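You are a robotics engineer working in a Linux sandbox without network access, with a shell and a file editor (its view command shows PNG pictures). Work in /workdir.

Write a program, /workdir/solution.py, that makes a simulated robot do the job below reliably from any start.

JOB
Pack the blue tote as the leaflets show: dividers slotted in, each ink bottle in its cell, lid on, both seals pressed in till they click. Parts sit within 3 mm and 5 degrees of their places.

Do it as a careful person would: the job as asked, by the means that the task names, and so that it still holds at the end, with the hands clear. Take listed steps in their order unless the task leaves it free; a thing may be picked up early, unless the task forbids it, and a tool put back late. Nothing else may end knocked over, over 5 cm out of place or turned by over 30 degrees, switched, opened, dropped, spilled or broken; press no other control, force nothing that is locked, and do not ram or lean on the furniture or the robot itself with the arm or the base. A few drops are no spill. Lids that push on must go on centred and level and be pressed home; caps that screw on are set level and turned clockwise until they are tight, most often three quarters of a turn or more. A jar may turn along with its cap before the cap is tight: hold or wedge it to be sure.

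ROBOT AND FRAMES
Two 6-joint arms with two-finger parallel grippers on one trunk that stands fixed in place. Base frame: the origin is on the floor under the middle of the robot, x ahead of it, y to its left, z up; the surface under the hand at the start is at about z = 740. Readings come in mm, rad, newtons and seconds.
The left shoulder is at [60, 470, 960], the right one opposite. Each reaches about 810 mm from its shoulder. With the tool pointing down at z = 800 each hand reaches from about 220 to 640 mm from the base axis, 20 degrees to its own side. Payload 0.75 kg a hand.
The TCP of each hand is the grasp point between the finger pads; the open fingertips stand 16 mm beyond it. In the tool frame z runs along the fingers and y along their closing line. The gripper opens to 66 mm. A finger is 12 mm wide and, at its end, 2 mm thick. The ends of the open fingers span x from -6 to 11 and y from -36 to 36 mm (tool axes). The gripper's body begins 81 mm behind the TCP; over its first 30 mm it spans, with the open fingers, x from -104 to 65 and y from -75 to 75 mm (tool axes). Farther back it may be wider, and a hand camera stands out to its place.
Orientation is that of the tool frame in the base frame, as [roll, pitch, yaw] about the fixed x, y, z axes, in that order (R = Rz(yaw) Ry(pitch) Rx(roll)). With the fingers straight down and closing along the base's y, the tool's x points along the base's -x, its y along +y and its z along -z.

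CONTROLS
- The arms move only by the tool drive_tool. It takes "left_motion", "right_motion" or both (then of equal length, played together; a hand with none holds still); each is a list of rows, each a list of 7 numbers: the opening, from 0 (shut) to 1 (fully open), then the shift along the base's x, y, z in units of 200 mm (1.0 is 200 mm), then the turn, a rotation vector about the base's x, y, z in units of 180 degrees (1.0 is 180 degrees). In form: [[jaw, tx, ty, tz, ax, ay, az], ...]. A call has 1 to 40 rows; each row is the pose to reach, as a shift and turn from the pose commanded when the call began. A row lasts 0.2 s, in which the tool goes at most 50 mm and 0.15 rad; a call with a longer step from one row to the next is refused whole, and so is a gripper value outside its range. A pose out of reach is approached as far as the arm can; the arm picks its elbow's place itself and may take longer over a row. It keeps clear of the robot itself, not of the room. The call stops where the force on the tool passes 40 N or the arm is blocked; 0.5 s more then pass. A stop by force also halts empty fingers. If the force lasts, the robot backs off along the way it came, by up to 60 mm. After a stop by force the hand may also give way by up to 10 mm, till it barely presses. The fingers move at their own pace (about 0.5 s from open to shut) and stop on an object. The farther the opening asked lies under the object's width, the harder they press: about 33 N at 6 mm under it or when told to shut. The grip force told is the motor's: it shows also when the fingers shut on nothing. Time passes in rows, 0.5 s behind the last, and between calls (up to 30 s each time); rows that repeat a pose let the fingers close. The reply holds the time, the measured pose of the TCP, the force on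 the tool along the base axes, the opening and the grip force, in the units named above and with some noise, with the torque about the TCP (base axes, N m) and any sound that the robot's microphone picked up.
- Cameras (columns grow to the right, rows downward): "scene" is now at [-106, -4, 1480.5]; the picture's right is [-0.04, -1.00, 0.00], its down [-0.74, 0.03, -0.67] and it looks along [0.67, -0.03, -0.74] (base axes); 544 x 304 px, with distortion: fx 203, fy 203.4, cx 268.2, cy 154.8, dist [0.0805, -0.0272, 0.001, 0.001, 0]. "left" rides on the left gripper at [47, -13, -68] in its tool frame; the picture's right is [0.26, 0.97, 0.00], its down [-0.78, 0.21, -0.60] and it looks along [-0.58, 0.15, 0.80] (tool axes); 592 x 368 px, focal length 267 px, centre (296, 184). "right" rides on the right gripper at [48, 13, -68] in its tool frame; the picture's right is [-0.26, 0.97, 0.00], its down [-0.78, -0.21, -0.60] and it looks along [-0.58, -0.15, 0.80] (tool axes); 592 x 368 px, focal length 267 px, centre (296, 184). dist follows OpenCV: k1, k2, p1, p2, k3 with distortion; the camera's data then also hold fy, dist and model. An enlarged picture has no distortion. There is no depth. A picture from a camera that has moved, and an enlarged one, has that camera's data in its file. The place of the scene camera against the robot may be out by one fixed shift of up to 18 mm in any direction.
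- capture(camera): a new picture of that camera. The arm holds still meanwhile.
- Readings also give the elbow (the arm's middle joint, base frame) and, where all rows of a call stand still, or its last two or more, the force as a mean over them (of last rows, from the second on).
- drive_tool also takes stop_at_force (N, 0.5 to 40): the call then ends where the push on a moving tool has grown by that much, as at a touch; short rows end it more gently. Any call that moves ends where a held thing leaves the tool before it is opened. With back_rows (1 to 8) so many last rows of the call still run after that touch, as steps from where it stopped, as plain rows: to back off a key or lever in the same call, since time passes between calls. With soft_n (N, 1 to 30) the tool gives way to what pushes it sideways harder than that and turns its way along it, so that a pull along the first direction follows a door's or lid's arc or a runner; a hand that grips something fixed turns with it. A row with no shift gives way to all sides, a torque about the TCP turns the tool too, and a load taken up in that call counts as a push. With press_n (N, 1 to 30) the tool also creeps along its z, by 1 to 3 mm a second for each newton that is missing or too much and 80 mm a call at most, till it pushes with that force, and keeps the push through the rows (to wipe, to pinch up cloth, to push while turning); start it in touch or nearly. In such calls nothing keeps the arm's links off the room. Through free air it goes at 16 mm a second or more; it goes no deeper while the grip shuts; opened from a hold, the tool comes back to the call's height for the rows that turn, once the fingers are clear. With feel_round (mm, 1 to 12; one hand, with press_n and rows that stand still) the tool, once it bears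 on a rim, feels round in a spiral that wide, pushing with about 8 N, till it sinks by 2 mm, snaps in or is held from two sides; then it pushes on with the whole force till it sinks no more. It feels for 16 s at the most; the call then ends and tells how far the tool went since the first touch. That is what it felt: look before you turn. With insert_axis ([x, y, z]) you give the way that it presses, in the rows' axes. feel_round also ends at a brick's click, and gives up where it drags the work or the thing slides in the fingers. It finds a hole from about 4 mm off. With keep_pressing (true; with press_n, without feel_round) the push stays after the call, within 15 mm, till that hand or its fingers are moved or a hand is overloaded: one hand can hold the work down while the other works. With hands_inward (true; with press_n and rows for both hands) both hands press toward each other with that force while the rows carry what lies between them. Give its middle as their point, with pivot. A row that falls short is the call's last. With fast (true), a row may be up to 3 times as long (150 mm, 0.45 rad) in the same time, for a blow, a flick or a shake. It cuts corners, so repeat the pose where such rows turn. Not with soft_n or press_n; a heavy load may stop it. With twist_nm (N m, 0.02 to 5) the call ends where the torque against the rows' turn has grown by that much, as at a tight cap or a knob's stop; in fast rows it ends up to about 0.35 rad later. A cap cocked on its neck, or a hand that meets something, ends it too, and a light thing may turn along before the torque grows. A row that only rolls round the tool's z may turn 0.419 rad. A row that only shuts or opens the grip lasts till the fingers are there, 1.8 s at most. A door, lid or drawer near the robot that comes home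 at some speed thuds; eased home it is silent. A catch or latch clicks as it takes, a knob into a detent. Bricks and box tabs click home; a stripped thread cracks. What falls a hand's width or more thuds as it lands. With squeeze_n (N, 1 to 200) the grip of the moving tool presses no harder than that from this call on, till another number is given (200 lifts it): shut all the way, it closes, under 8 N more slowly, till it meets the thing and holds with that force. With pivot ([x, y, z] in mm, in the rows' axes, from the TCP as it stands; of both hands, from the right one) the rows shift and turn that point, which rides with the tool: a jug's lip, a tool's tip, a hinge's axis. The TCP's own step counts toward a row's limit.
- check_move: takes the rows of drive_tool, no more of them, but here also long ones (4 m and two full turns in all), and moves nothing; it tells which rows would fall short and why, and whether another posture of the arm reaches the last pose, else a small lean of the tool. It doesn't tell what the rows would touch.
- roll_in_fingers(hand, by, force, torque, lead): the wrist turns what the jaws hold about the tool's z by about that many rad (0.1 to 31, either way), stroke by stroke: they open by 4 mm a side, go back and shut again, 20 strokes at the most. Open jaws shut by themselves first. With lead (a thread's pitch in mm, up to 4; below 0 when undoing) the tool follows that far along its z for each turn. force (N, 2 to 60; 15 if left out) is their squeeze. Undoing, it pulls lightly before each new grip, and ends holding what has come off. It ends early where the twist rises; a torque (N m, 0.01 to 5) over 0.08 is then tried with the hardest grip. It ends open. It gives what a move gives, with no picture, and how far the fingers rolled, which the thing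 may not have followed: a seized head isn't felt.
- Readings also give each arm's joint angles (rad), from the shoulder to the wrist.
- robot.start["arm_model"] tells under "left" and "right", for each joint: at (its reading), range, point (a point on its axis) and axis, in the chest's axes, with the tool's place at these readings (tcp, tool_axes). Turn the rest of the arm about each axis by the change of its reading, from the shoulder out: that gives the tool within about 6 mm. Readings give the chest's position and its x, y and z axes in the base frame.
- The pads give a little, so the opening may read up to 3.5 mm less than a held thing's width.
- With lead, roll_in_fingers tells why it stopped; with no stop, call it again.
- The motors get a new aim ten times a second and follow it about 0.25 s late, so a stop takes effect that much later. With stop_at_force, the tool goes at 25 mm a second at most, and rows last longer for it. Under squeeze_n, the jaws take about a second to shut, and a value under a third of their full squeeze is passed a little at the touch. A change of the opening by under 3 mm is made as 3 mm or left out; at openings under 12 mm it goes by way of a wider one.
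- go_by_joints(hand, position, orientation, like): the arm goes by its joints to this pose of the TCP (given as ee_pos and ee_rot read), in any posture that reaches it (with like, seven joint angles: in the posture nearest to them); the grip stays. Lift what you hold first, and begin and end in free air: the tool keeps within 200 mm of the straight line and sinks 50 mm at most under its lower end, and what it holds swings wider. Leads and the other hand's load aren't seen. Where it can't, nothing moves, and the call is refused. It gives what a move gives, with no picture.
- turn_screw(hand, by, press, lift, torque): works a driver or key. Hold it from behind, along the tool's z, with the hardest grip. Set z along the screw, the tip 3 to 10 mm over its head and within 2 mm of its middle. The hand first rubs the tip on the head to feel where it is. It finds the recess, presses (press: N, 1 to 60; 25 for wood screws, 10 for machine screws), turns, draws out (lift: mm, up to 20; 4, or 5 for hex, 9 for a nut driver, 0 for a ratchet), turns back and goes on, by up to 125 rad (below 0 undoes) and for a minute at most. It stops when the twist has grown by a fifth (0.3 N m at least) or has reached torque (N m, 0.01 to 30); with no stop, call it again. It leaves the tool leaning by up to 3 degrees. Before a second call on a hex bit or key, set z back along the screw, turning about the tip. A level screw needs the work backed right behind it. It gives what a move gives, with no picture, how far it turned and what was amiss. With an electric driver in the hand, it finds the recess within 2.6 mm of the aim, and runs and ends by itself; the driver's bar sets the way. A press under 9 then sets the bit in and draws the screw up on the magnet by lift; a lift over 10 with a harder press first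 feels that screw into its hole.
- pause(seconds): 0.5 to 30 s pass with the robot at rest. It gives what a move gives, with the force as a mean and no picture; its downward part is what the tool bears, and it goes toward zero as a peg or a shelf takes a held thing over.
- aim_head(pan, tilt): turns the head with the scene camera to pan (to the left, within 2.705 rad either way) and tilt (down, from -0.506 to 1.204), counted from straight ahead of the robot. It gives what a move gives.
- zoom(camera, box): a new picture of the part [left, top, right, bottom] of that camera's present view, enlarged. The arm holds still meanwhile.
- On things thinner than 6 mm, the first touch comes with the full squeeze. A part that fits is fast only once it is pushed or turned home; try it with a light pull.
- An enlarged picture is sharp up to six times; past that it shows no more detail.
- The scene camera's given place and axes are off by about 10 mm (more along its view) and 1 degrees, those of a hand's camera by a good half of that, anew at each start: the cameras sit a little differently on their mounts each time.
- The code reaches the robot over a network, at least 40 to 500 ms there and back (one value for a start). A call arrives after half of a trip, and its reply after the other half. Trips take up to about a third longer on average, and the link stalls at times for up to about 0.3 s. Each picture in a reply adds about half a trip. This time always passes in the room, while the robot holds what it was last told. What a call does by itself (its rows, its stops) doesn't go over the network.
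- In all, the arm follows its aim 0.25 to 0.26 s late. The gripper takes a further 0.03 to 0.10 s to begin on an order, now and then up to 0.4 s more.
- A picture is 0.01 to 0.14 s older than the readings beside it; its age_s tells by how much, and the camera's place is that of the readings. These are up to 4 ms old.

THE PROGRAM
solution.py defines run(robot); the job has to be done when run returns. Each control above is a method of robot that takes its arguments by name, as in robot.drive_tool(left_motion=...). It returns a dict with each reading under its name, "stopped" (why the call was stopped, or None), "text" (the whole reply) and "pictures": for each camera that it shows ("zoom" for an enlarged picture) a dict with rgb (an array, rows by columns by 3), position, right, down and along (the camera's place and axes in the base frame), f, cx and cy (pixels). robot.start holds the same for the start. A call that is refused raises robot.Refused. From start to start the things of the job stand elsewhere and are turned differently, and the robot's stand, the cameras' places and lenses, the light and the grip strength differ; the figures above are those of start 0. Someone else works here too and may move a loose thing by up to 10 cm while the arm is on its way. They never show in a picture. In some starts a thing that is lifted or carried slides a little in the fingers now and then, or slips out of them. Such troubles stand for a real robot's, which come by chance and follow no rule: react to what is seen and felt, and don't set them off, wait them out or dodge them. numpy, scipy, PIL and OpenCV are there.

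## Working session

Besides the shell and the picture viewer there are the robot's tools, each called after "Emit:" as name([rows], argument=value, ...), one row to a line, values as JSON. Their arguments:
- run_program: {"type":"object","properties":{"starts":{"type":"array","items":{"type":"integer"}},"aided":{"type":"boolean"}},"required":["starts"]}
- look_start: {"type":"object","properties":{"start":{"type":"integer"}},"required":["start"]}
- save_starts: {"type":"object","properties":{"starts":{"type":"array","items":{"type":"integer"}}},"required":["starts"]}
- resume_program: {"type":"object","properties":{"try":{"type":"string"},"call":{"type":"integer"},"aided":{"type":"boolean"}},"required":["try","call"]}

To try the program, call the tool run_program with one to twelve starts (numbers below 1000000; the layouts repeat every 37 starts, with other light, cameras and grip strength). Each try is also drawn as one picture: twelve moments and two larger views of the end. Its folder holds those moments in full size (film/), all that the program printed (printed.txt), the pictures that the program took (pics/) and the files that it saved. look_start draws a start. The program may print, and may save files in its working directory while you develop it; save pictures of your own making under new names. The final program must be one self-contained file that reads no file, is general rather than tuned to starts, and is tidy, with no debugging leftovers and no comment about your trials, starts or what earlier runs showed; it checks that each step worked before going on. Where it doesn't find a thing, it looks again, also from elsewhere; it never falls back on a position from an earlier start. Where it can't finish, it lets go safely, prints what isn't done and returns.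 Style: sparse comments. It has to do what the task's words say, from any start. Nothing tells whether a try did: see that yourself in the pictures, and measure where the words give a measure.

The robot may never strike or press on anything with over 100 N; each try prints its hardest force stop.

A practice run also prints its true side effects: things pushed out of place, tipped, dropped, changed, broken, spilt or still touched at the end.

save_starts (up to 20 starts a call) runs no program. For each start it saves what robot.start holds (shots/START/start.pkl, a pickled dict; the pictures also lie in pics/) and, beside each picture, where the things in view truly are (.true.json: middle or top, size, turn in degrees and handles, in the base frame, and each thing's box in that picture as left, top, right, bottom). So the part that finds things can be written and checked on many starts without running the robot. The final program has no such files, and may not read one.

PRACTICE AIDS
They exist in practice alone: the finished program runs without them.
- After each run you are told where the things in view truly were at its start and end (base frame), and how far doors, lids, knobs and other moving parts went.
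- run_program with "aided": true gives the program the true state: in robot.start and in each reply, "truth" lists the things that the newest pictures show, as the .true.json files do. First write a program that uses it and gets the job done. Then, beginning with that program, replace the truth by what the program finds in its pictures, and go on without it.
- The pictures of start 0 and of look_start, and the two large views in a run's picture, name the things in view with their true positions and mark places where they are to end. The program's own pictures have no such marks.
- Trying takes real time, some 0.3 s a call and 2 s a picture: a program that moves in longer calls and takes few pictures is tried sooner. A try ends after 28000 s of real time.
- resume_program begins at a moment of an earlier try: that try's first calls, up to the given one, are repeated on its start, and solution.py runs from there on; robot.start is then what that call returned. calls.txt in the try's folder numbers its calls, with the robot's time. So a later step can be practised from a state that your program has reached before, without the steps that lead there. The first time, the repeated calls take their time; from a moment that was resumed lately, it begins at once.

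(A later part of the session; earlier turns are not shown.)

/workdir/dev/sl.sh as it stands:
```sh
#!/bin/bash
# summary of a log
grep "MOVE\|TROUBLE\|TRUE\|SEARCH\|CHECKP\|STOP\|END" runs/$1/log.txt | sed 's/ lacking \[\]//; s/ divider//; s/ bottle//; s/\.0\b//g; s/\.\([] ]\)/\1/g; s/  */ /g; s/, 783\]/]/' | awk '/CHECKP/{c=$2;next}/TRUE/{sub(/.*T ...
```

```bash
cd /workdir; rm -rf bak/v8; mkdir -p bak/v8; cp src/*.py bak/v8/; dev/sl.sh 028_start149 | tail -n +2 | cut -c1-150; dev/sl.sh 028_start179 | tail -n +7 | cut -c1-150; for s in 148 168 172; do grep "TRUE [a-z]* bottle" runs/028_start$s/log.txt | sed 's/.*bottle//; s/ tilt.*//' | tr -d '\n' | tr -s ' '; grep "TROUBLE\|END" runs/028_start$s/log.txt; done
```

```text
43 MOVE right seal [ 578 -278]->[ 484 -519] place None cost 7.3 tilt 14,14 cpu 24 => [-6 -3 0] tilt 91 yaw -41 tote [540, -50] -90
99 MOVE right tote [543 -49]->[ 540 -160] place None cost 0.1 tilt 9,9 cpu 6 => [-2 -4 0] tilt 0 yaw 0 tote [538, -164] -90
131 MOVE right long [423 32]->[ 541 -163] place 0 cost 0.6 tilt 18,17 cpu 1 => [0 0 0] tilt 0 yaw 0 tote [538, -163] -90
179 MOVE right short [382 -45]->[ 541 -226] place 3 cost 0.1 tilt 8,9 cpu 2 => [0 0 0] tilt 0 yaw 0 tote [539, -163] -90
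233 MOVE right short [353 115]->[ 543 -162] place 1 cost 2.8 tilt 18,18 cpu 1 => [ 0 -1 0] tilt 0 yaw 0 tote [539, -163] -90
283 MOVE right short [389 112]->[543 -98] place 2 cost 3.6 tilt 18,17 cpu 1 => [0 0 0] tilt 0 yaw 0 tote [539, -164] -90
343 MOVE left yellow [663 39]->[630 380] place None cost 8.9 tilt 55,54 cpu 2 => [-1 -2 -0.3] tilt 0 yaw 44 tote [539, -164] -90
375 MOVE right tote [ 543 -163]->[530 0] place None cost 0.2 tilt 8,9 cpu 3 => [-4 -2 -0] tilt 0 yaw 0 tote [526, -2] -99
408 MOVE left black [611 295]->[501 36] place 9 cost 0.6 tilt 31,30 cpu 2 => [ 0.3 -0 -0.3] tilt 0 yaw -12 tote [526, -2] -99
472 MOVE left red [521 310]->[511 100] place 11 cost 1.1 tilt 17,16 cpu 2 => [-0.5 0.9 -0.3] tilt 0 yaw 32 tote [526, -2] -99
528 MOVE left yellow [631 380]->[566 26] place 6 cost 1.3 tilt 31,30 cpu 2 => [ 1.4 0.3 -0.3] tilt 0 yaw 30 tote [526, -2] -99
585 MOVE left green [428 301]->[575 90] place 4 cost 1.8 tilt 30,30 cpu 2 => [ 0.7 0.3 -0.3] tilt 0 yaw 6 tote [526, -2] -99
637 MOVE left black [497 203]->[556 -37] place 8 cost 2.4 tilt 39,39 cpu 1 => [ 0.7 0.2 -0.3] tilt 0 yaw -14 tote [526, -2] -99
696 MOVE left yellow [340 240]->[492 -28] place 7 cost 2.5 tilt 30,30 cpu 2 => [ 0.5 -0 -0.3] tilt 0 yaw -6 tote [526, -2] -99
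756 MOVE left green [333 412]->[ 430 -180] place None cost 10.2 tilt 61,62 cpu 2 => [-3 -4 -0.3] tilt 0 yaw 12 tote [526, -2] -99
787 MOVE right green [ 431 -183]->[483 -91] place 5 cost 0.9 tilt 17,17 cpu 1
787  STOP 807 stopped in row 8 (right hand): the held thing left the tool; the commanded pose is now the measured 
787 TROUBLE the arm was stopped
812 MOVE right green [ 418 -170]->[483 -91] place 5 cost 0.9 tilt 17,17 cpu 2 => [ 0.4 -1.1 -0.3] tilt 0 yaw 2 tote [526, -2] -99
864 MOVE left red [573 186]->[ 430 -180] place None cost 10.7 tilt 61,62 cpu 2 => [-4 -4 -0.3] tilt 0 yaw -29 tote [526, -2] -99
907 MOVE right red [ 431 -183]->[ 547 -101] place 10 cost 0.9 tilt 17,17 cpu 1 => [ 0.5 -0.9 -0.3] tilt 0 yaw -23 tote [526, -2] -99
958 MOVE right lid [ 474 -402]->[529 -1] place 12 cost 1.6 tilt 36,36 cpu 6 => [-0.2 1 0 ] tilt 0 yaw 0 tote [526, -2] -99
1013 MOVE right seal [ 484 -521]->[ 507 -148] place 14 cost 2 tilt 30,60 cpu 1 => [ 1.3 -1 0 ] tilt 0 yaw -40 tote [526, -2] -99
1067 MOVE right seal [ 381 -153]->[ 331 -156] place None cost 7.4 tilt 29,30 cpu 1 => [-11 12 0] tilt 91 yaw -40 tote [526, -2] -99
1103 MOVE left seal [ 334 -155]->[550 145] place 13 cost 2.4 tilt 29,59 cpu 1
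1103 TROUBLE the seal does not go in
1240 MOVE left seal [466 299]->[551 145] place 13 cost 1.5 tilt 50,59 cpu 1
1240  STOP 1301 stopped in row 6 (left hand): the force on the tool passed its limit at 40 N (the readings are from
1240 TROUBLE the seal does not go in
303 MOVE right tote [ 547 -185]->[550 20] place None cost 0.4 tilt 17,17 cpu 3 => [-3 7 -0] tilt 0 yaw 0 tote [547, 27] -89
338 MOVE left black [701 356]->[516 53] place 9 cost 0.7 tilt 31,30 cpu 1 => [-0.4 -0 -0.3] tilt 0 yaw 10 tote [547, 27] -89
399 MOVE left red [618 291]->[516 117] place 11 cost 1 tilt 17,16 cpu 3 => [ 0.1 -0.2 -0.3] tilt 0 yaw -18 tote [547, 28] -89
448 MOVE left yellow [405 352]->[580 54] place 6 cost 1.3 tilt 30,30 cpu 3 => [ 1.4 -0.1 -0.3] tilt 0 yaw 22 tote [547, 28] -89
502 MOVE left green [524 235]->[580 118] place 4 cost 1.7 tilt 17,16 cpu 3 => [-0.1 -0.2 -0.3] tilt 0 yaw 22 tote [547, 28] -89
551 MOVE left black [578 384]->[581 -10] place 8 cost 2.3 tilt 40,39 cpu 2 => [-0.6 0.1 -0.3] tilt 0 yaw -15 tote [547, 28] -89
610 MOVE left yellow [676 210]->[516 -11] place 7 cost 3.1 tilt 31,30 cpu 2 => [ 0.6 0.1 -0.3] tilt 0 yaw 21 tote [547, 28] -89
671 MOVE left tote [548 21]->[540 180] place None cost 0.3 tilt 17,17 cpu 2 => [-2 10 -0] tilt 0 yaw 0 tote [538, 190] -89
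704 MOVE left green [454 446]->[510 87] place 5 cost 0.5 tilt 17,16 cpu 1 => [ 0.1 0.2 -0.3] tilt 0 yaw 28 tote [538, 190] -89
754 MOVE left red [395 226]->[575 88] place 10 cost 0.7 tilt 31,30 cpu 4 => [ 0.9 0.2 -0.3] tilt 0 yaw 11 tote [538, 190] -89
811 TROUBLE audit green True
811 TROUBLE audit black True
811 TROUBLE audit black True
811 MOVE left black [575 150]->[574 152] place 8 cost 0.6 tilt 23,23 cpu 8 => [ 0.4 0 -0.3] tilt 0 yaw -30 tote [538, 190] -89
863 MOVE left green [574 279]->[573 281] place 4 cost 0.8 tilt 16,16 cpu 2 => [-0 0.8 -0.3] tilt 0 yaw 37 tote [538, 190] -89
910 MOVE left black [510 213]->[508 216] place 9 cost 1.1 tilt 0,0 cpu 2 => [ 0.6 0.9 -0.3] tilt 0 yaw 10 tote [538, 190] -89
961 MOVE left tote [541 184]->[ 550 -140] place None cost 4.2 tilt 44,44 cpu 9 => [-1 6 -0] tilt 0 yaw 0 tote [549, -134] -89
997 MOVE right lid [ 538 -448]->[ 548 -141] place 12 cost 0.6 tilt 18,18 cpu 1 => [0 1 0] tilt 0 yaw 0 tote [549, -134] -89
1044 MOVE right seal [ 382 -288]->[ 548 -289] place 14 cost 1.2 tilt 30,60 cpu 1 => [1 0.6 0 ] tilt 0 yaw 14 tote [548, -134] -89
1092 MOVE right lid [ 547 -141]->[ 550 -180] place None cost 0.7 tilt 26,26 cpu 1 => [-1 -1 0] tilt 0 yaw 0 tote [550, -175] -89
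1120 MOVE right lid [ 550 -183]->[ 550 -220] place None cost 0.4 tilt 18,17 cpu 1 => [-1 0 0] tilt 0 yaw 0 tote [552, -216] -90
1148 MOVE right lid [ 550 -224]->[ 550 -180] place None cost 0.4 tilt 18,17 cpu 1 => [0 1 0] tilt 0 yaw 0 tote [550, -173] -89
1175 MOVE right lid [ 549 -180]->[ 550 -220] place None cost 0.4 tilt 18,17 cpu 1 => [-1 0 0] tilt 0 yaw 0 tote [548, -211] -89
1204 MOVE right lid [ 548 -219]->[ 550 -180] place None cost 0.4 tilt 18,17 cpu 1 => [ 1 -0 0] tilt 0 yaw 0 tote [547, -169] -88
1233 MOVE right lid [ 546 -175]->[ 550 -220] place None cost 0.4 tilt 18,17 cpu 1 => [0 0 0] tilt 0 yaw 0 tote [549, -212] -89
1263 MOVE right lid [ 548 -219]->[ 550 -180] place None cost 0.4 tilt 18,17 cpu 1 => [-0 -0 0] tilt 0 yaw 0 tote [552, -174] -89
1292 MOVE right lid [ 551 -181]->[ 550 -220] place None cost 0.4 tilt 18,17 cpu 1 => [0 0 0] tilt 0 yaw 0 tote [551, -216] -90
1319 MOVE right lid [ 549 -223]->[ 550 -180] place None cost 0.4 tilt 17,17 cpu 1 => [ 1 -0 0] tilt 0 yaw 0 tote [552, -175] -89
1347 MOVE right lid [ 551 -182]->[ 549 -221] place None cost 0.4 tilt 17,9 cpu 1 => [-1 0 0] tilt 0 yaw 0 tote [548, -212] -89
1376 SEARCH ['lid'] -> ['lid']
1376 SEARCH ['tote'] -> ['tote']
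1376 SEARCH ['tote'] -> ['tote']
1376 STOPPED no lid is in sight and reach un
1376 END 2 2489.6 cpu 188.961953168
 [ 5. -7. -0.3] [ 1. -4. -0.3] [ 4. -5. -0.3] [ 0.5 -1. -0.3] [-0.5 -0.2 -0.3] [ 0.8 -0.9 -0.3] [-0.9 -2. -0.3] [-1.3 -0.1 -0.3] [ 0.4 0.1 -0.3] [ 0.3 -0.2 -0.3] [ 0.6 -0.8 -0.3]TROUBLE the hand does not get round the yellow bottle
END 0 2086.4 cpu 127.404072526
 [ 0.4 -1.3 -0.3] [ 1.2 0.7 -0.3] [ 1.3 -0.7 -0.3] [ 0.8 -0.1 -0.3] [ 0.1 1. -0.3] [ 0.8 -0.5 -0.3] [ 1.5 1.7 -0.3] [ 0.8 -0.4 -0.3] [ 0.9 -0.9 -0.3]TROUBLE audit red bottle True
END 0 1874.0 cpu 131.270497177
 [-5. 2. -0.3] [-3. 3. -0.3] [ 0.4 -1.3 -0.3] [ 1.3 -0.7 -0.3] [ 0.3 -0.5 -0.3] [-0.3 0.8 -0.3] [ 0.1 1. -0.3] [ 0.8 -0.5 -0.3] [ 0.7 0.6 -0.3] [-2. 2. -0.3] [-0.2 -0. -0.3]END 0 1799.4 cpu 126.336944521
```

View /workdir/runs/028_start168/film.png

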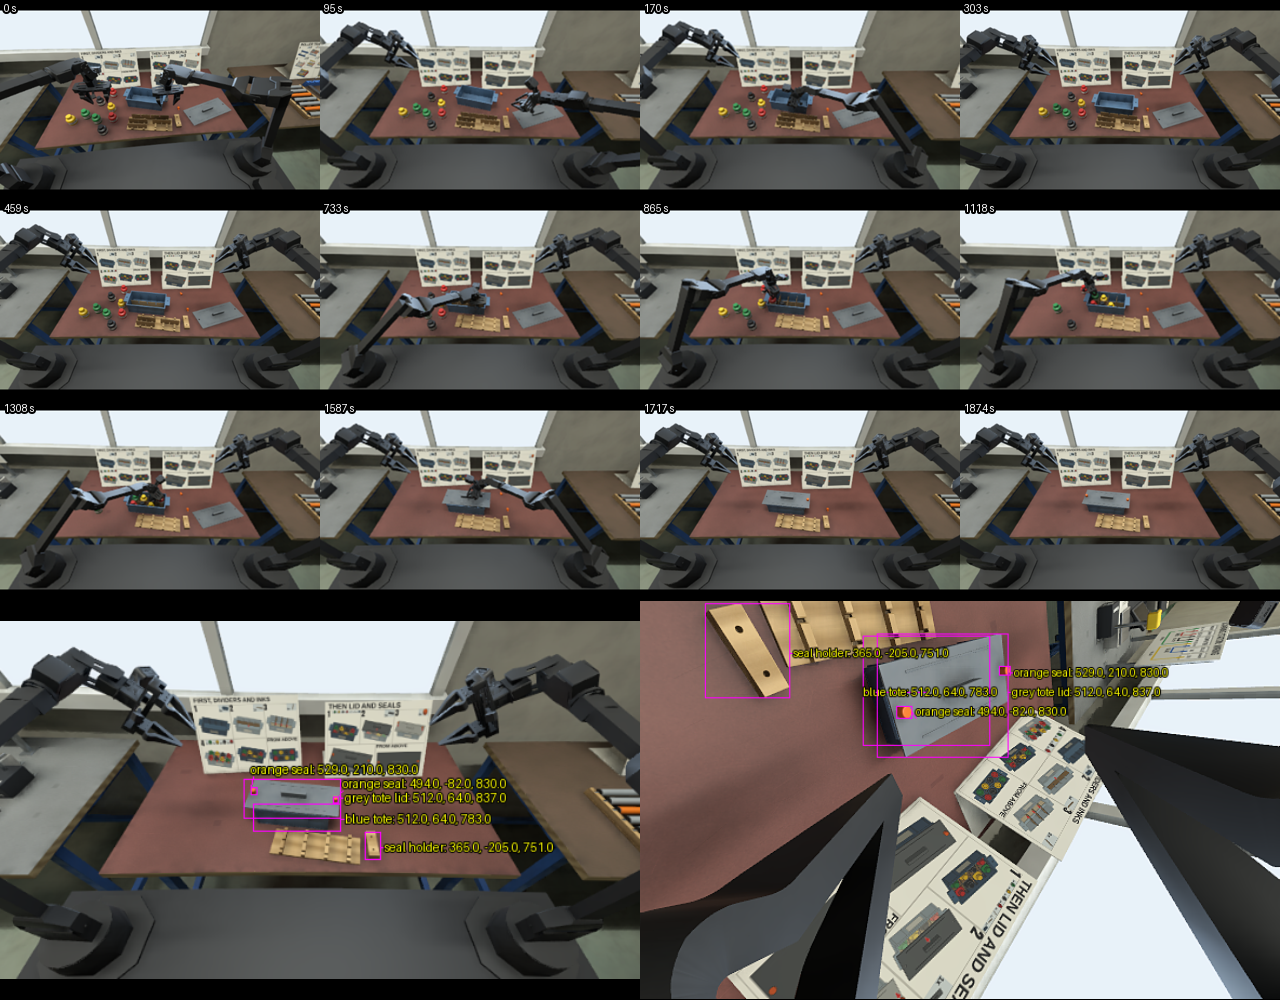

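```bash
cd /workdir; ls; wc -l src/*.py; ls dev bak runs | head -100
```

```text
bak
dev
pics
runs
shots
solution.py
src
start0
  202 src/a_base.py
  144 src/b_arm.py
  186 src/c_shapes.py
  262 src/d_see.py
  366 src/e_plan.py
  386 src/f_room.py
  316 src/g_work.py
 1862 total
bak:
src_0120
src_0235
v7
v8

dev:
all_scene.py
build.py
colstat.pkl
colstat.py
draw.py
ed.py
edge0.py
fit_arm.py
fit_fing.py
fit_tote.py
harness.py
j0.py
kin0.py
layouts.png
layouts.py
lib0.py
m.png
mont.py
mounts.pkl
moves.py
names.py
offplan.py
offplan2.py
offsee.py
plot.py
prog.py
rig1.pkl
rig3.pkl
rig6.pkl
showlog.py
sl.sh
t.py
tote_fits.pkl
x_1.py
x_2.py
x_3.py
x_4.py
x_5.py
x_6.py
x_close.py
x_common.py
x_id.py
x_move.py
x_spy.py

runs:
002_start1
004_start1
005_start1
006_start1
007_start1
008_start1
008_start3
008_start6
009_start39
009_start42
009_start46
009_start47
009_start48
009_start50
009_start52
009_start61
009_start65
009_start67
009_start71
009_start73
010_start1
010_start3
011_start1
012_start1
013_start1
014_start1
015_start6
016_start40
016_start43
017_start40
017_start43
018_start43
019_start43
020_start102
020_start104
020_start108
020_start74
020_start83
020_start84
020_start85
020_start87
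020_start89
020_start94
021_start111
021_start114
021_start117
022_start111
```

```bash
cd /workdir; cat src/g_work.py
```

```text
# ---------------------------------------------------------------- handling

MASS = {LONG: 0.03, SHORT: 0.015, LID: 0.15, SEAL: 0.0, TOTE: 0.0, **{b: 0.1 for b in BOTTLES}}
# The heights over its place at which a part is lined up and at which it has found its way in.
ENTRY = {LONG: (65, 43), SHORT: (65, 43), LID: (12, 0), SEAL: (20, 7), **{b: (58, 25) for b in BOTTLES}}
SLACK = {LONG: 4, SHORT: 4, **{b: 2.2 for b in BOTTLES}}


class Packer(Room):
    """Carries out the planner's moves."""

    def __init__(self, robot):
        super().__init__(robot)
        self.begun, self.missed, self.fresh, self.dragged = None, [], [], False

    def visit(self, arm, thing, R):
        """A view of the thing from close by, with the tool turned as nearly like R as may be."""
        P = apply(thing.pose, thing.shape.core)
        P = P[P[:, 2] >= np.median(P[:, 2])]
        upright = unit(np.cross(R[:, 2], -Z)) * np.arccos(np.clip(-R[2, 2], -1, 1))
        near = 130 + 0.7 * thing.shape.radius
        choices = [(self.lookout(arm.hand, P.mean(0), turn(s * upright) @ R, near + d), d / 60 + 2 * s * norm(upright))
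                   for d in (0, 30, 70, 120, 180) for s in (0, 0.35, 0.7, 1)]
        T = self.vantage(arm.hand, P, choices, thing)
        if T is None:
            return self.close_up(thing)
        self.travel(arm, T)
        return self.snap(arm.hand) if thing.shape.radius > 50 else self.close_up(thing, arm.hand)

    def surroundings(self, arm, thing):
        """The hand's and the scene camera's views of the thing and the place below the hand."""
        below = arm.tool()[:3, 3] * [1, 1, 0] + [(x, y, TABLE) for x in (-90, 90) for y in (-130, 130)]
        return [self.snap(arm.hand), self.snap("scene", np.vstack([below, apply(thing.pose, thing.shape.corners)]))]

    def check_near(self, thing, views):
        """Raises Trouble if the thing or a loose neighbour is missing from its place."""
        for t in self.things:
            if t is thing or not t.group and not thing.failures and norm((t.pose - thing.pose)[:2, 3]) < 150 + t.shape.radius:
                must(not self.coverage(t, t.pose, views, len(t.shape.core) / 2) < 0.12, f"the {t.name} is not where it was")

    def opening(self, thing, T, width):
        """How wide the fingers may open round the thing at the tool pose T."""
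        relief = Relief([t for t in self.things if t is not thing] + self.table.fixtures, T)
        costs = {width + more: relief.crowding(T[None], width + more)[0] for more in (9, 14, 20)}
        return max(w for w, cost in costs.items() if cost <= costs[width + 9] < np.inf or w == width + 9)

    def grasp(self, move):
        arm, thing = self.arms[move.hand], move.thing
        mark = self.find(RACK)[0] if thing.group is RACK else thing
        arm.jaw = OPEN
        view = self.visit(arm, thing, (thing.pose @ move.take)[:3, :3])
        must(self.refit(mark, [view], resting(mark, 2.5, 1.5 if mark.group else 3)), f"the {mark.name} is not where it was")
        over = within_reach(arm.hand, self.above(arm, thing.pose @ move.take, 16), 595)
        self.travel(arm, over)
        views = self.surroundings(arm, mark)
        self.check_near(mark, views)
        fit = Fit(mark.shape, mark.pose, resting(mark, 1, 0.5 if mark.group else 2), views[:1], mark)
        must(fit.share > (0.6 if mark.shape.radius > 150 else 0.35) or fit.expected < 40, f"the {mark.name} is not where it was")
        if fit.share > 0.7 and fit.count > 30:
            self.shove(mark, fit.pose)
        T = thing.pose @ move.take
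        arm.grip(self.opening(thing, T, move.width), 2)
        for height in sorted({self.above(arm, T)[2, 3] - T[2, 3], 12}, reverse=True):
            must(arm.slide(within_reach(arm.hand, shifted(T, height * Z), 597)), "the hand was stopped")
            arm.settle(within_reach(arm.hand, shifted(T, height * Z), 597), 1.0, 3, learn=height > 12)
        must(arm.slide(T, learn=False), "the hand was stopped")
        must(norm(arm.settle(T, 1.0, 3, learn=False) * [0.7, 0.7, 1]) < 3.5, f"the hand does not get round the {thing.name}")
        grip = inv(thing.pose) @ arm.tool()
        must(max(1.2, 0.78 * move.width - 1) < arm.grip(0) < move.width + 3, f"the {thing.name} is not between the fingers")
        if thing is not self.top():
            self.held[arm.hand] = thing, move.take @ nudge(gap(move.take, grip) * [1, 0, 1, 0, 1, 0])
            thing.group, arm.load, self.begun = None, MASS[thing.shape], move

    def release(self, arm, thing, width):
        if self.held.pop(arm.hand, None):
            self.begun = None
        arm.load = 0.0
        arm.grip(self.opening(thing, arm.tool(), width))
        self.withdraw(arm)

    def withdraw(self, arm):
        over = within_reach(arm.hand, shifted(self.above(arm, arm.tool(), 8), 3 * Z), 595)
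        must(arm.slide(over, 8, learn=False), "the hand was stopped")

    def register(self, views, mark):
        """Corrects the views' poses by a thing whose place is known; gives those that can be relied on."""
        fits = {}
        for view in views:
            doubt = spread(1.2, 1.2, 0.3, 0.05, 0.05, 0.3) if view.trimmed else spread(1.5, 1.5, 1, 0.25, 0.25, 0.4)
            doubt = moved(doubt, pose(-mark.shape.middle))
            if view.camera in HANDS and not view.trimmed:
                doubt += moved(spread(0.3, 0.3, 0.3, 0.2, 0.2, 0.2), inv(view.pose) @ mark.pose)
            fits[view] = Fit(mark.shape, mark.pose, doubt, [view], mark)
        good = [view for view, fit in fits.items() if fit.sure(20)]
        must(good or all(fit.expected < 60 for fit in fits.values()), f"the {mark.name} is not where it was")
        for view in good:
            view.pose = mark.pose @ inv(fits[view].pose) @ view.pose
        return [view for view in views if view in good or view.trimmed]

    def sight(self, arm, mark, error, play, needed=True):
        """Measures how the load sits in the fingers, and gives the tool's true pose within the one that is read."""
        thing, grip = self.held[arm.hand]
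        views = self.surroundings(arm, mark or thing)
        own = views[0]
        own.pose = arm.tool() @ error @ self.rig.lens(arm.hand)
        if mark:
            both = np.vstack([apply(t.pose, t.shape.corners) for t in (thing, mark)])
            views = self.register(views + [self.snap(OTHER[arm.hand], both)], mark)
        else:
            self.check_near(thing, views)
        tool, fits = own.pose @ inv(self.rig.lens(arm.hand)), []
        for mm, deg in ((1.5 * play, play * (0.15 if thing.shape in BOTTLES else 1.5)), (6, 8)):
            doubt = spread(mm, 0.4, mm, min(deg, 0.6), deg, min(deg, 0.6)) + (own not in views) * spread(2, 2, 2, 0.5, 0.5, 0.5)
            fits.append(Fit(thing.shape, tool @ inv(grip), moved(doubt, inv(grip)), views, thing))
        fit = fits[fits[1].share > fits[0].share + 0.1]
        if fit.sure(10):
            self.held[arm.hand] = thing, inv(fit.pose) @ tool
        must(fit.sure(10) or not needed and arm.width > 0.6 * self.begun.width, f"the {thing.name} is not seen in the hand")
        return inv(arm.tool()) @ tool

    def aim(self, arm, goal, height, error):
        """The pose to be read when the load is at this height over the goal."""
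        return shifted(goal @ self.held[arm.hand][1] @ inv(error), height * Z)

    def bring(self, arm, goal, height, error, free=True):
        """Takes the load to this height over the goal; tells how far above that it stays."""
        T = self.aim(arm, goal, height, error)
        must(arm.slide(T, 4, free and height > 10), "the hand was stopped")
        if free:
            arm.settle(T, 0.6, point=apply(inv(T), goal[:3, 3] + height * Z), learn=height > 10)
        return arm.tool()[2, 3] - T[2, 3]

    def entered(self, arm, goal, error):
        """Whether the load stands straight in the mouth of its place."""
        thing, grip = self.held[arm.hand]
        off = inv(goal) @ arm.tool() @ error @ inv(grip)
        return norm(off[:2, 3]) < 3 and off[2, 3] < ENTRY[thing.shape][1] + 4.5 and norm(off[:2, 2]) < 4 * DEG

    def lower(self, arm, goal, mark, error):
        """Leads the load in; tells whether it may be let go. A divider that binds in the fingers slides home by itself."""
        thing = self.held[arm.hand][0]
        inside = ENTRY[thing.shape][1]
        if thing.shape in BOTTLES:
            return self.bring(arm, goal, inside, error) < 5 and self.bring(arm, goal, 1.5, error) < 4
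        if not self.entered(arm, goal, error):
            self.bring(arm, goal, inside, error, False)
        error = self.sight(arm, mark, error, 0.5, False)
        if not self.entered(arm, goal, error):
            return False
        if thing.shape not in DIVIDERS:
            self.press(arm, self.aim(arm, goal, 0, error), 55 if thing.shape is SEAL else 20)
            return thing.shape is LID or arm.snapped
        for height in (32, 21, 11, 2):
            if self.aim(arm, goal, height, error)[2, 3] < arm.tool()[2, 3]:
                if self.bring(arm, goal, height, error, False) > 5 + 5 * min(thing.failures, 2):
                    break
        return arm.follow([arm.q] * 2, learn=False)

    def insert(self, arm, goal, mark):
        """Lines the load up over its place and leads it in; tries again if it catches."""
        thing, error = self.held[arm.hand][0], np.eye(4)
        arm.snapped = False
        if thing.shape in DIVIDERS and self.entered(arm, goal, error) and self.lower(arm, goal, mark, error):
            return
        self.withdraw(arm)
        T, mouth = self.aim(arm, goal, 0, error), ENTRY[thing.shape][0]
        clear = max(mouth, self.above(arm, T)[2, 3] - T[2, 3])
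        self.travel(arm, shifted(T, clear * Z), 25)
        for attempt in range(3):
            error = self.sight(arm, mark, error, 1)
            if clear > mouth + 10:
                self.bring(arm, goal, clear, error)
            self.bring(arm, goal, mouth, error)
            error = self.sight(arm, mark, error, 0.6)
            self.bring(arm, goal, mouth, error)
            if self.lower(arm, goal, mark, error):
                return
            self.bring(arm, goal, clear, error, False)
        raise Trouble(f"the {thing.name} does not go in")

    def press(self, arm, T, most):
        """Pushes straight down at T, harder step by step, till it clicks."""
        for force in range(0, most + 1, 5):
            arm.load = -force / 9.81
            ran = arm.follow([arm.joints(T)] * 2, learn=False)
            if arm.snapped or not ran:
                break
        arm.load = 0.0
        arm.follow([arm.q] * 2, learn=False)

    def audit(self):
        """Ties the resting cameras to the tote, and checks that what was last packed sits in its place."""
        top = self.top()
        views = self.register([self.close_up(top, camera) for camera in ("scene",) + HANDS if camera not in self.held], top)
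        self.trims = {view.camera: view.pose @ inv(self.rig.camera(view.camera, view.q)) for view in views}
        for thing in self.fresh:
            T, middle = thing.pose, thing.shape.middle
            wide = spread(2, 1, 14, 1, 4, 1) if thing.shape in DIVIDERS else spread(5, 5, 3, 3, 3, 1)
            fits = [Fit(thing.shape, T, moved(doubt, pose(-middle)), views, thing) for doubt in (spread(1.5, 1.5, 0.4, 0.2, 0.2, 0.2), wide)]
            fit = fits[fits[1].share > fits[0].share + 0.1]
            miss = norm(apply(fit.pose, middle) - apply(T, middle))
            if fit.share > 0.5 and (miss > SLACK[thing.shape] or norm(gap(T, fit.pose)[3:5]) > 4 * DEG):
                thing.pose, thing.place, thing.group = fit.pose, None, None
                thing.failures += 1
            elif fit.share < 0.5 and self.coverage(thing, T, views) < 0.2:
                self.things.remove(thing)
            else:
                thing.failures = 0
        self.fresh = []

    def set_down(self, arm, goal, mark=None):
        self.travel(arm, self.above(arm, self.aim(arm, goal, 0, np.eye(4)), 16), 25)
        error = self.sight(arm, mark, np.eye(4), 1, False)
        self.bring(arm, goal, 6, error)
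        self.bring(arm, goal, -1, error, False)

    def carry(self, move):
        arm, thing, mark = self.arms[move.hand], move.thing, self.top()
        goal = move.goal @ move.leave @ inv(move.take)
        if move.place is None:
            self.withdraw(arm)
            self.set_down(arm, goal, mark if goal[2, 3] > TABLE + RIM else None)
        else:
            self.insert(arm, goal, mark)
        thing.pose, thing.place, thing.group = goal, move.place, None if move.place is None else TOTE
        self.release(arm, move.thing, move.width)
        if move.place is None:
            thing.failures = 0
        elif thing.shape not in (LID, SEAL):
            self.fresh = [t for t in self.things if t.place is not None] if self.undone()[0] is LID else [thing]

    def drag(self, move):
        """Pulls in stages, each time aiming ahead by as much as the tote has held the hand back."""
        arm, lead = self.arms[move.hand], np.zeros(3)
        goal = move.goal @ inv(move.thing.pose) @ arm.tool()
        for T in line(arm.tool(), goal, 30) + [goal] * 2:
            ahead = shifted(T @ pose(R=turn(lead[2] * T[2, :3])), np.r_[lead[:2], 0])
            slid = arm.slide(within_reach(arm.hand, ahead, 597), 4, learn=False)
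            if not slid:
                break
            lag = np.r_[(T - arm.tool())[:2, 3], rotvec(T[:3, :3] @ arm.tool()[:3, :3].T)[2]]
            lead = np.clip(lead + 0.8 * lag, (-20, -20, -0.12), (20, 20, 0.12))
        arm.follow([arm.q] * 2, learn=False)
        self.shove(move.thing, move.goal if slid else arm.tool() @ inv(move.take))
        self.release(arm, move.thing, move.width)

    def perform(self, move):
        if move.hand not in self.held:
            self.grasp(move)
        self.dragged = move.thing is self.top()
        self.drag(move) if self.dragged else self.carry(move)

    def recover(self, move):
        """After a failed move: keeps hold of what is still in the hand, forgets what has left it, and draws back."""
        arm = self.arms[move.hand]
        move.thing.failures += 1
        if arm.hand in self.held and arm.width < max(1.2, 0.6 * move.width):
            self.things.remove(move.thing)
            self.release(arm, move.thing, move.width)
        elif arm.hand in self.held:
            self.withdraw(arm)
        else:
            self.release(arm, move.thing, max(move.width, arm.width - 9))

    def next_move(self):
        for attempt in range(3):
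            self.survey()
            if self.lacking() != self.missed or attempt:
                self.search()
                self.missed = self.lacking()
            with contextlib.suppress(Trouble):
                must(self.tote in self.things, "the tote is not to be seen")
                self.audit()
                move = Planner(self.things, self.table, self.begun).next(self.dragged)
                if move:
                    return move
        raise Trouble(f"no {self.undone()[0].name} is in sight and reach")

    def undone(self):
        return [shape for k, (step, shape, at) in enumerate(PLACES) if all(t.place != k for t in self.things)]

    def work(self):
        self.begin()
        for count in range(70):
            if not self.undone():
                return
            move = self.next_move()
            must(move.thing.failures < 8, f"the {move.thing.name} could not be handled")
            try:
                self.perform(move)
            except Trouble as trouble:
                print(f"trying again: {trouble}")
                self.recover(move)

    def finish(self):
        """Puts back whatever is still held, and takes the hands clear."""
        for hand, arm in self.arms.items():
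            with contextlib.suppress(Trouble, self.robot.Refused):
                if hand in self.held:
                    self.set_down(arm, self.begun.origin)
                    self.release(arm, self.begun.thing, self.begun.width)
                if self.table:
                    self.rest(hand)


def run(robot):
    packer = Packer(robot)
    try:
        packer.work()
    except (Trouble, robot.Refused) as trouble:
        print(f"stopped: {trouble}")
    packer.finish()
    undone = packer.undone()
    print("not in place: " + ", ".join(shape.name for shape in undone) if undone else "the tote is packed and sealed")
```

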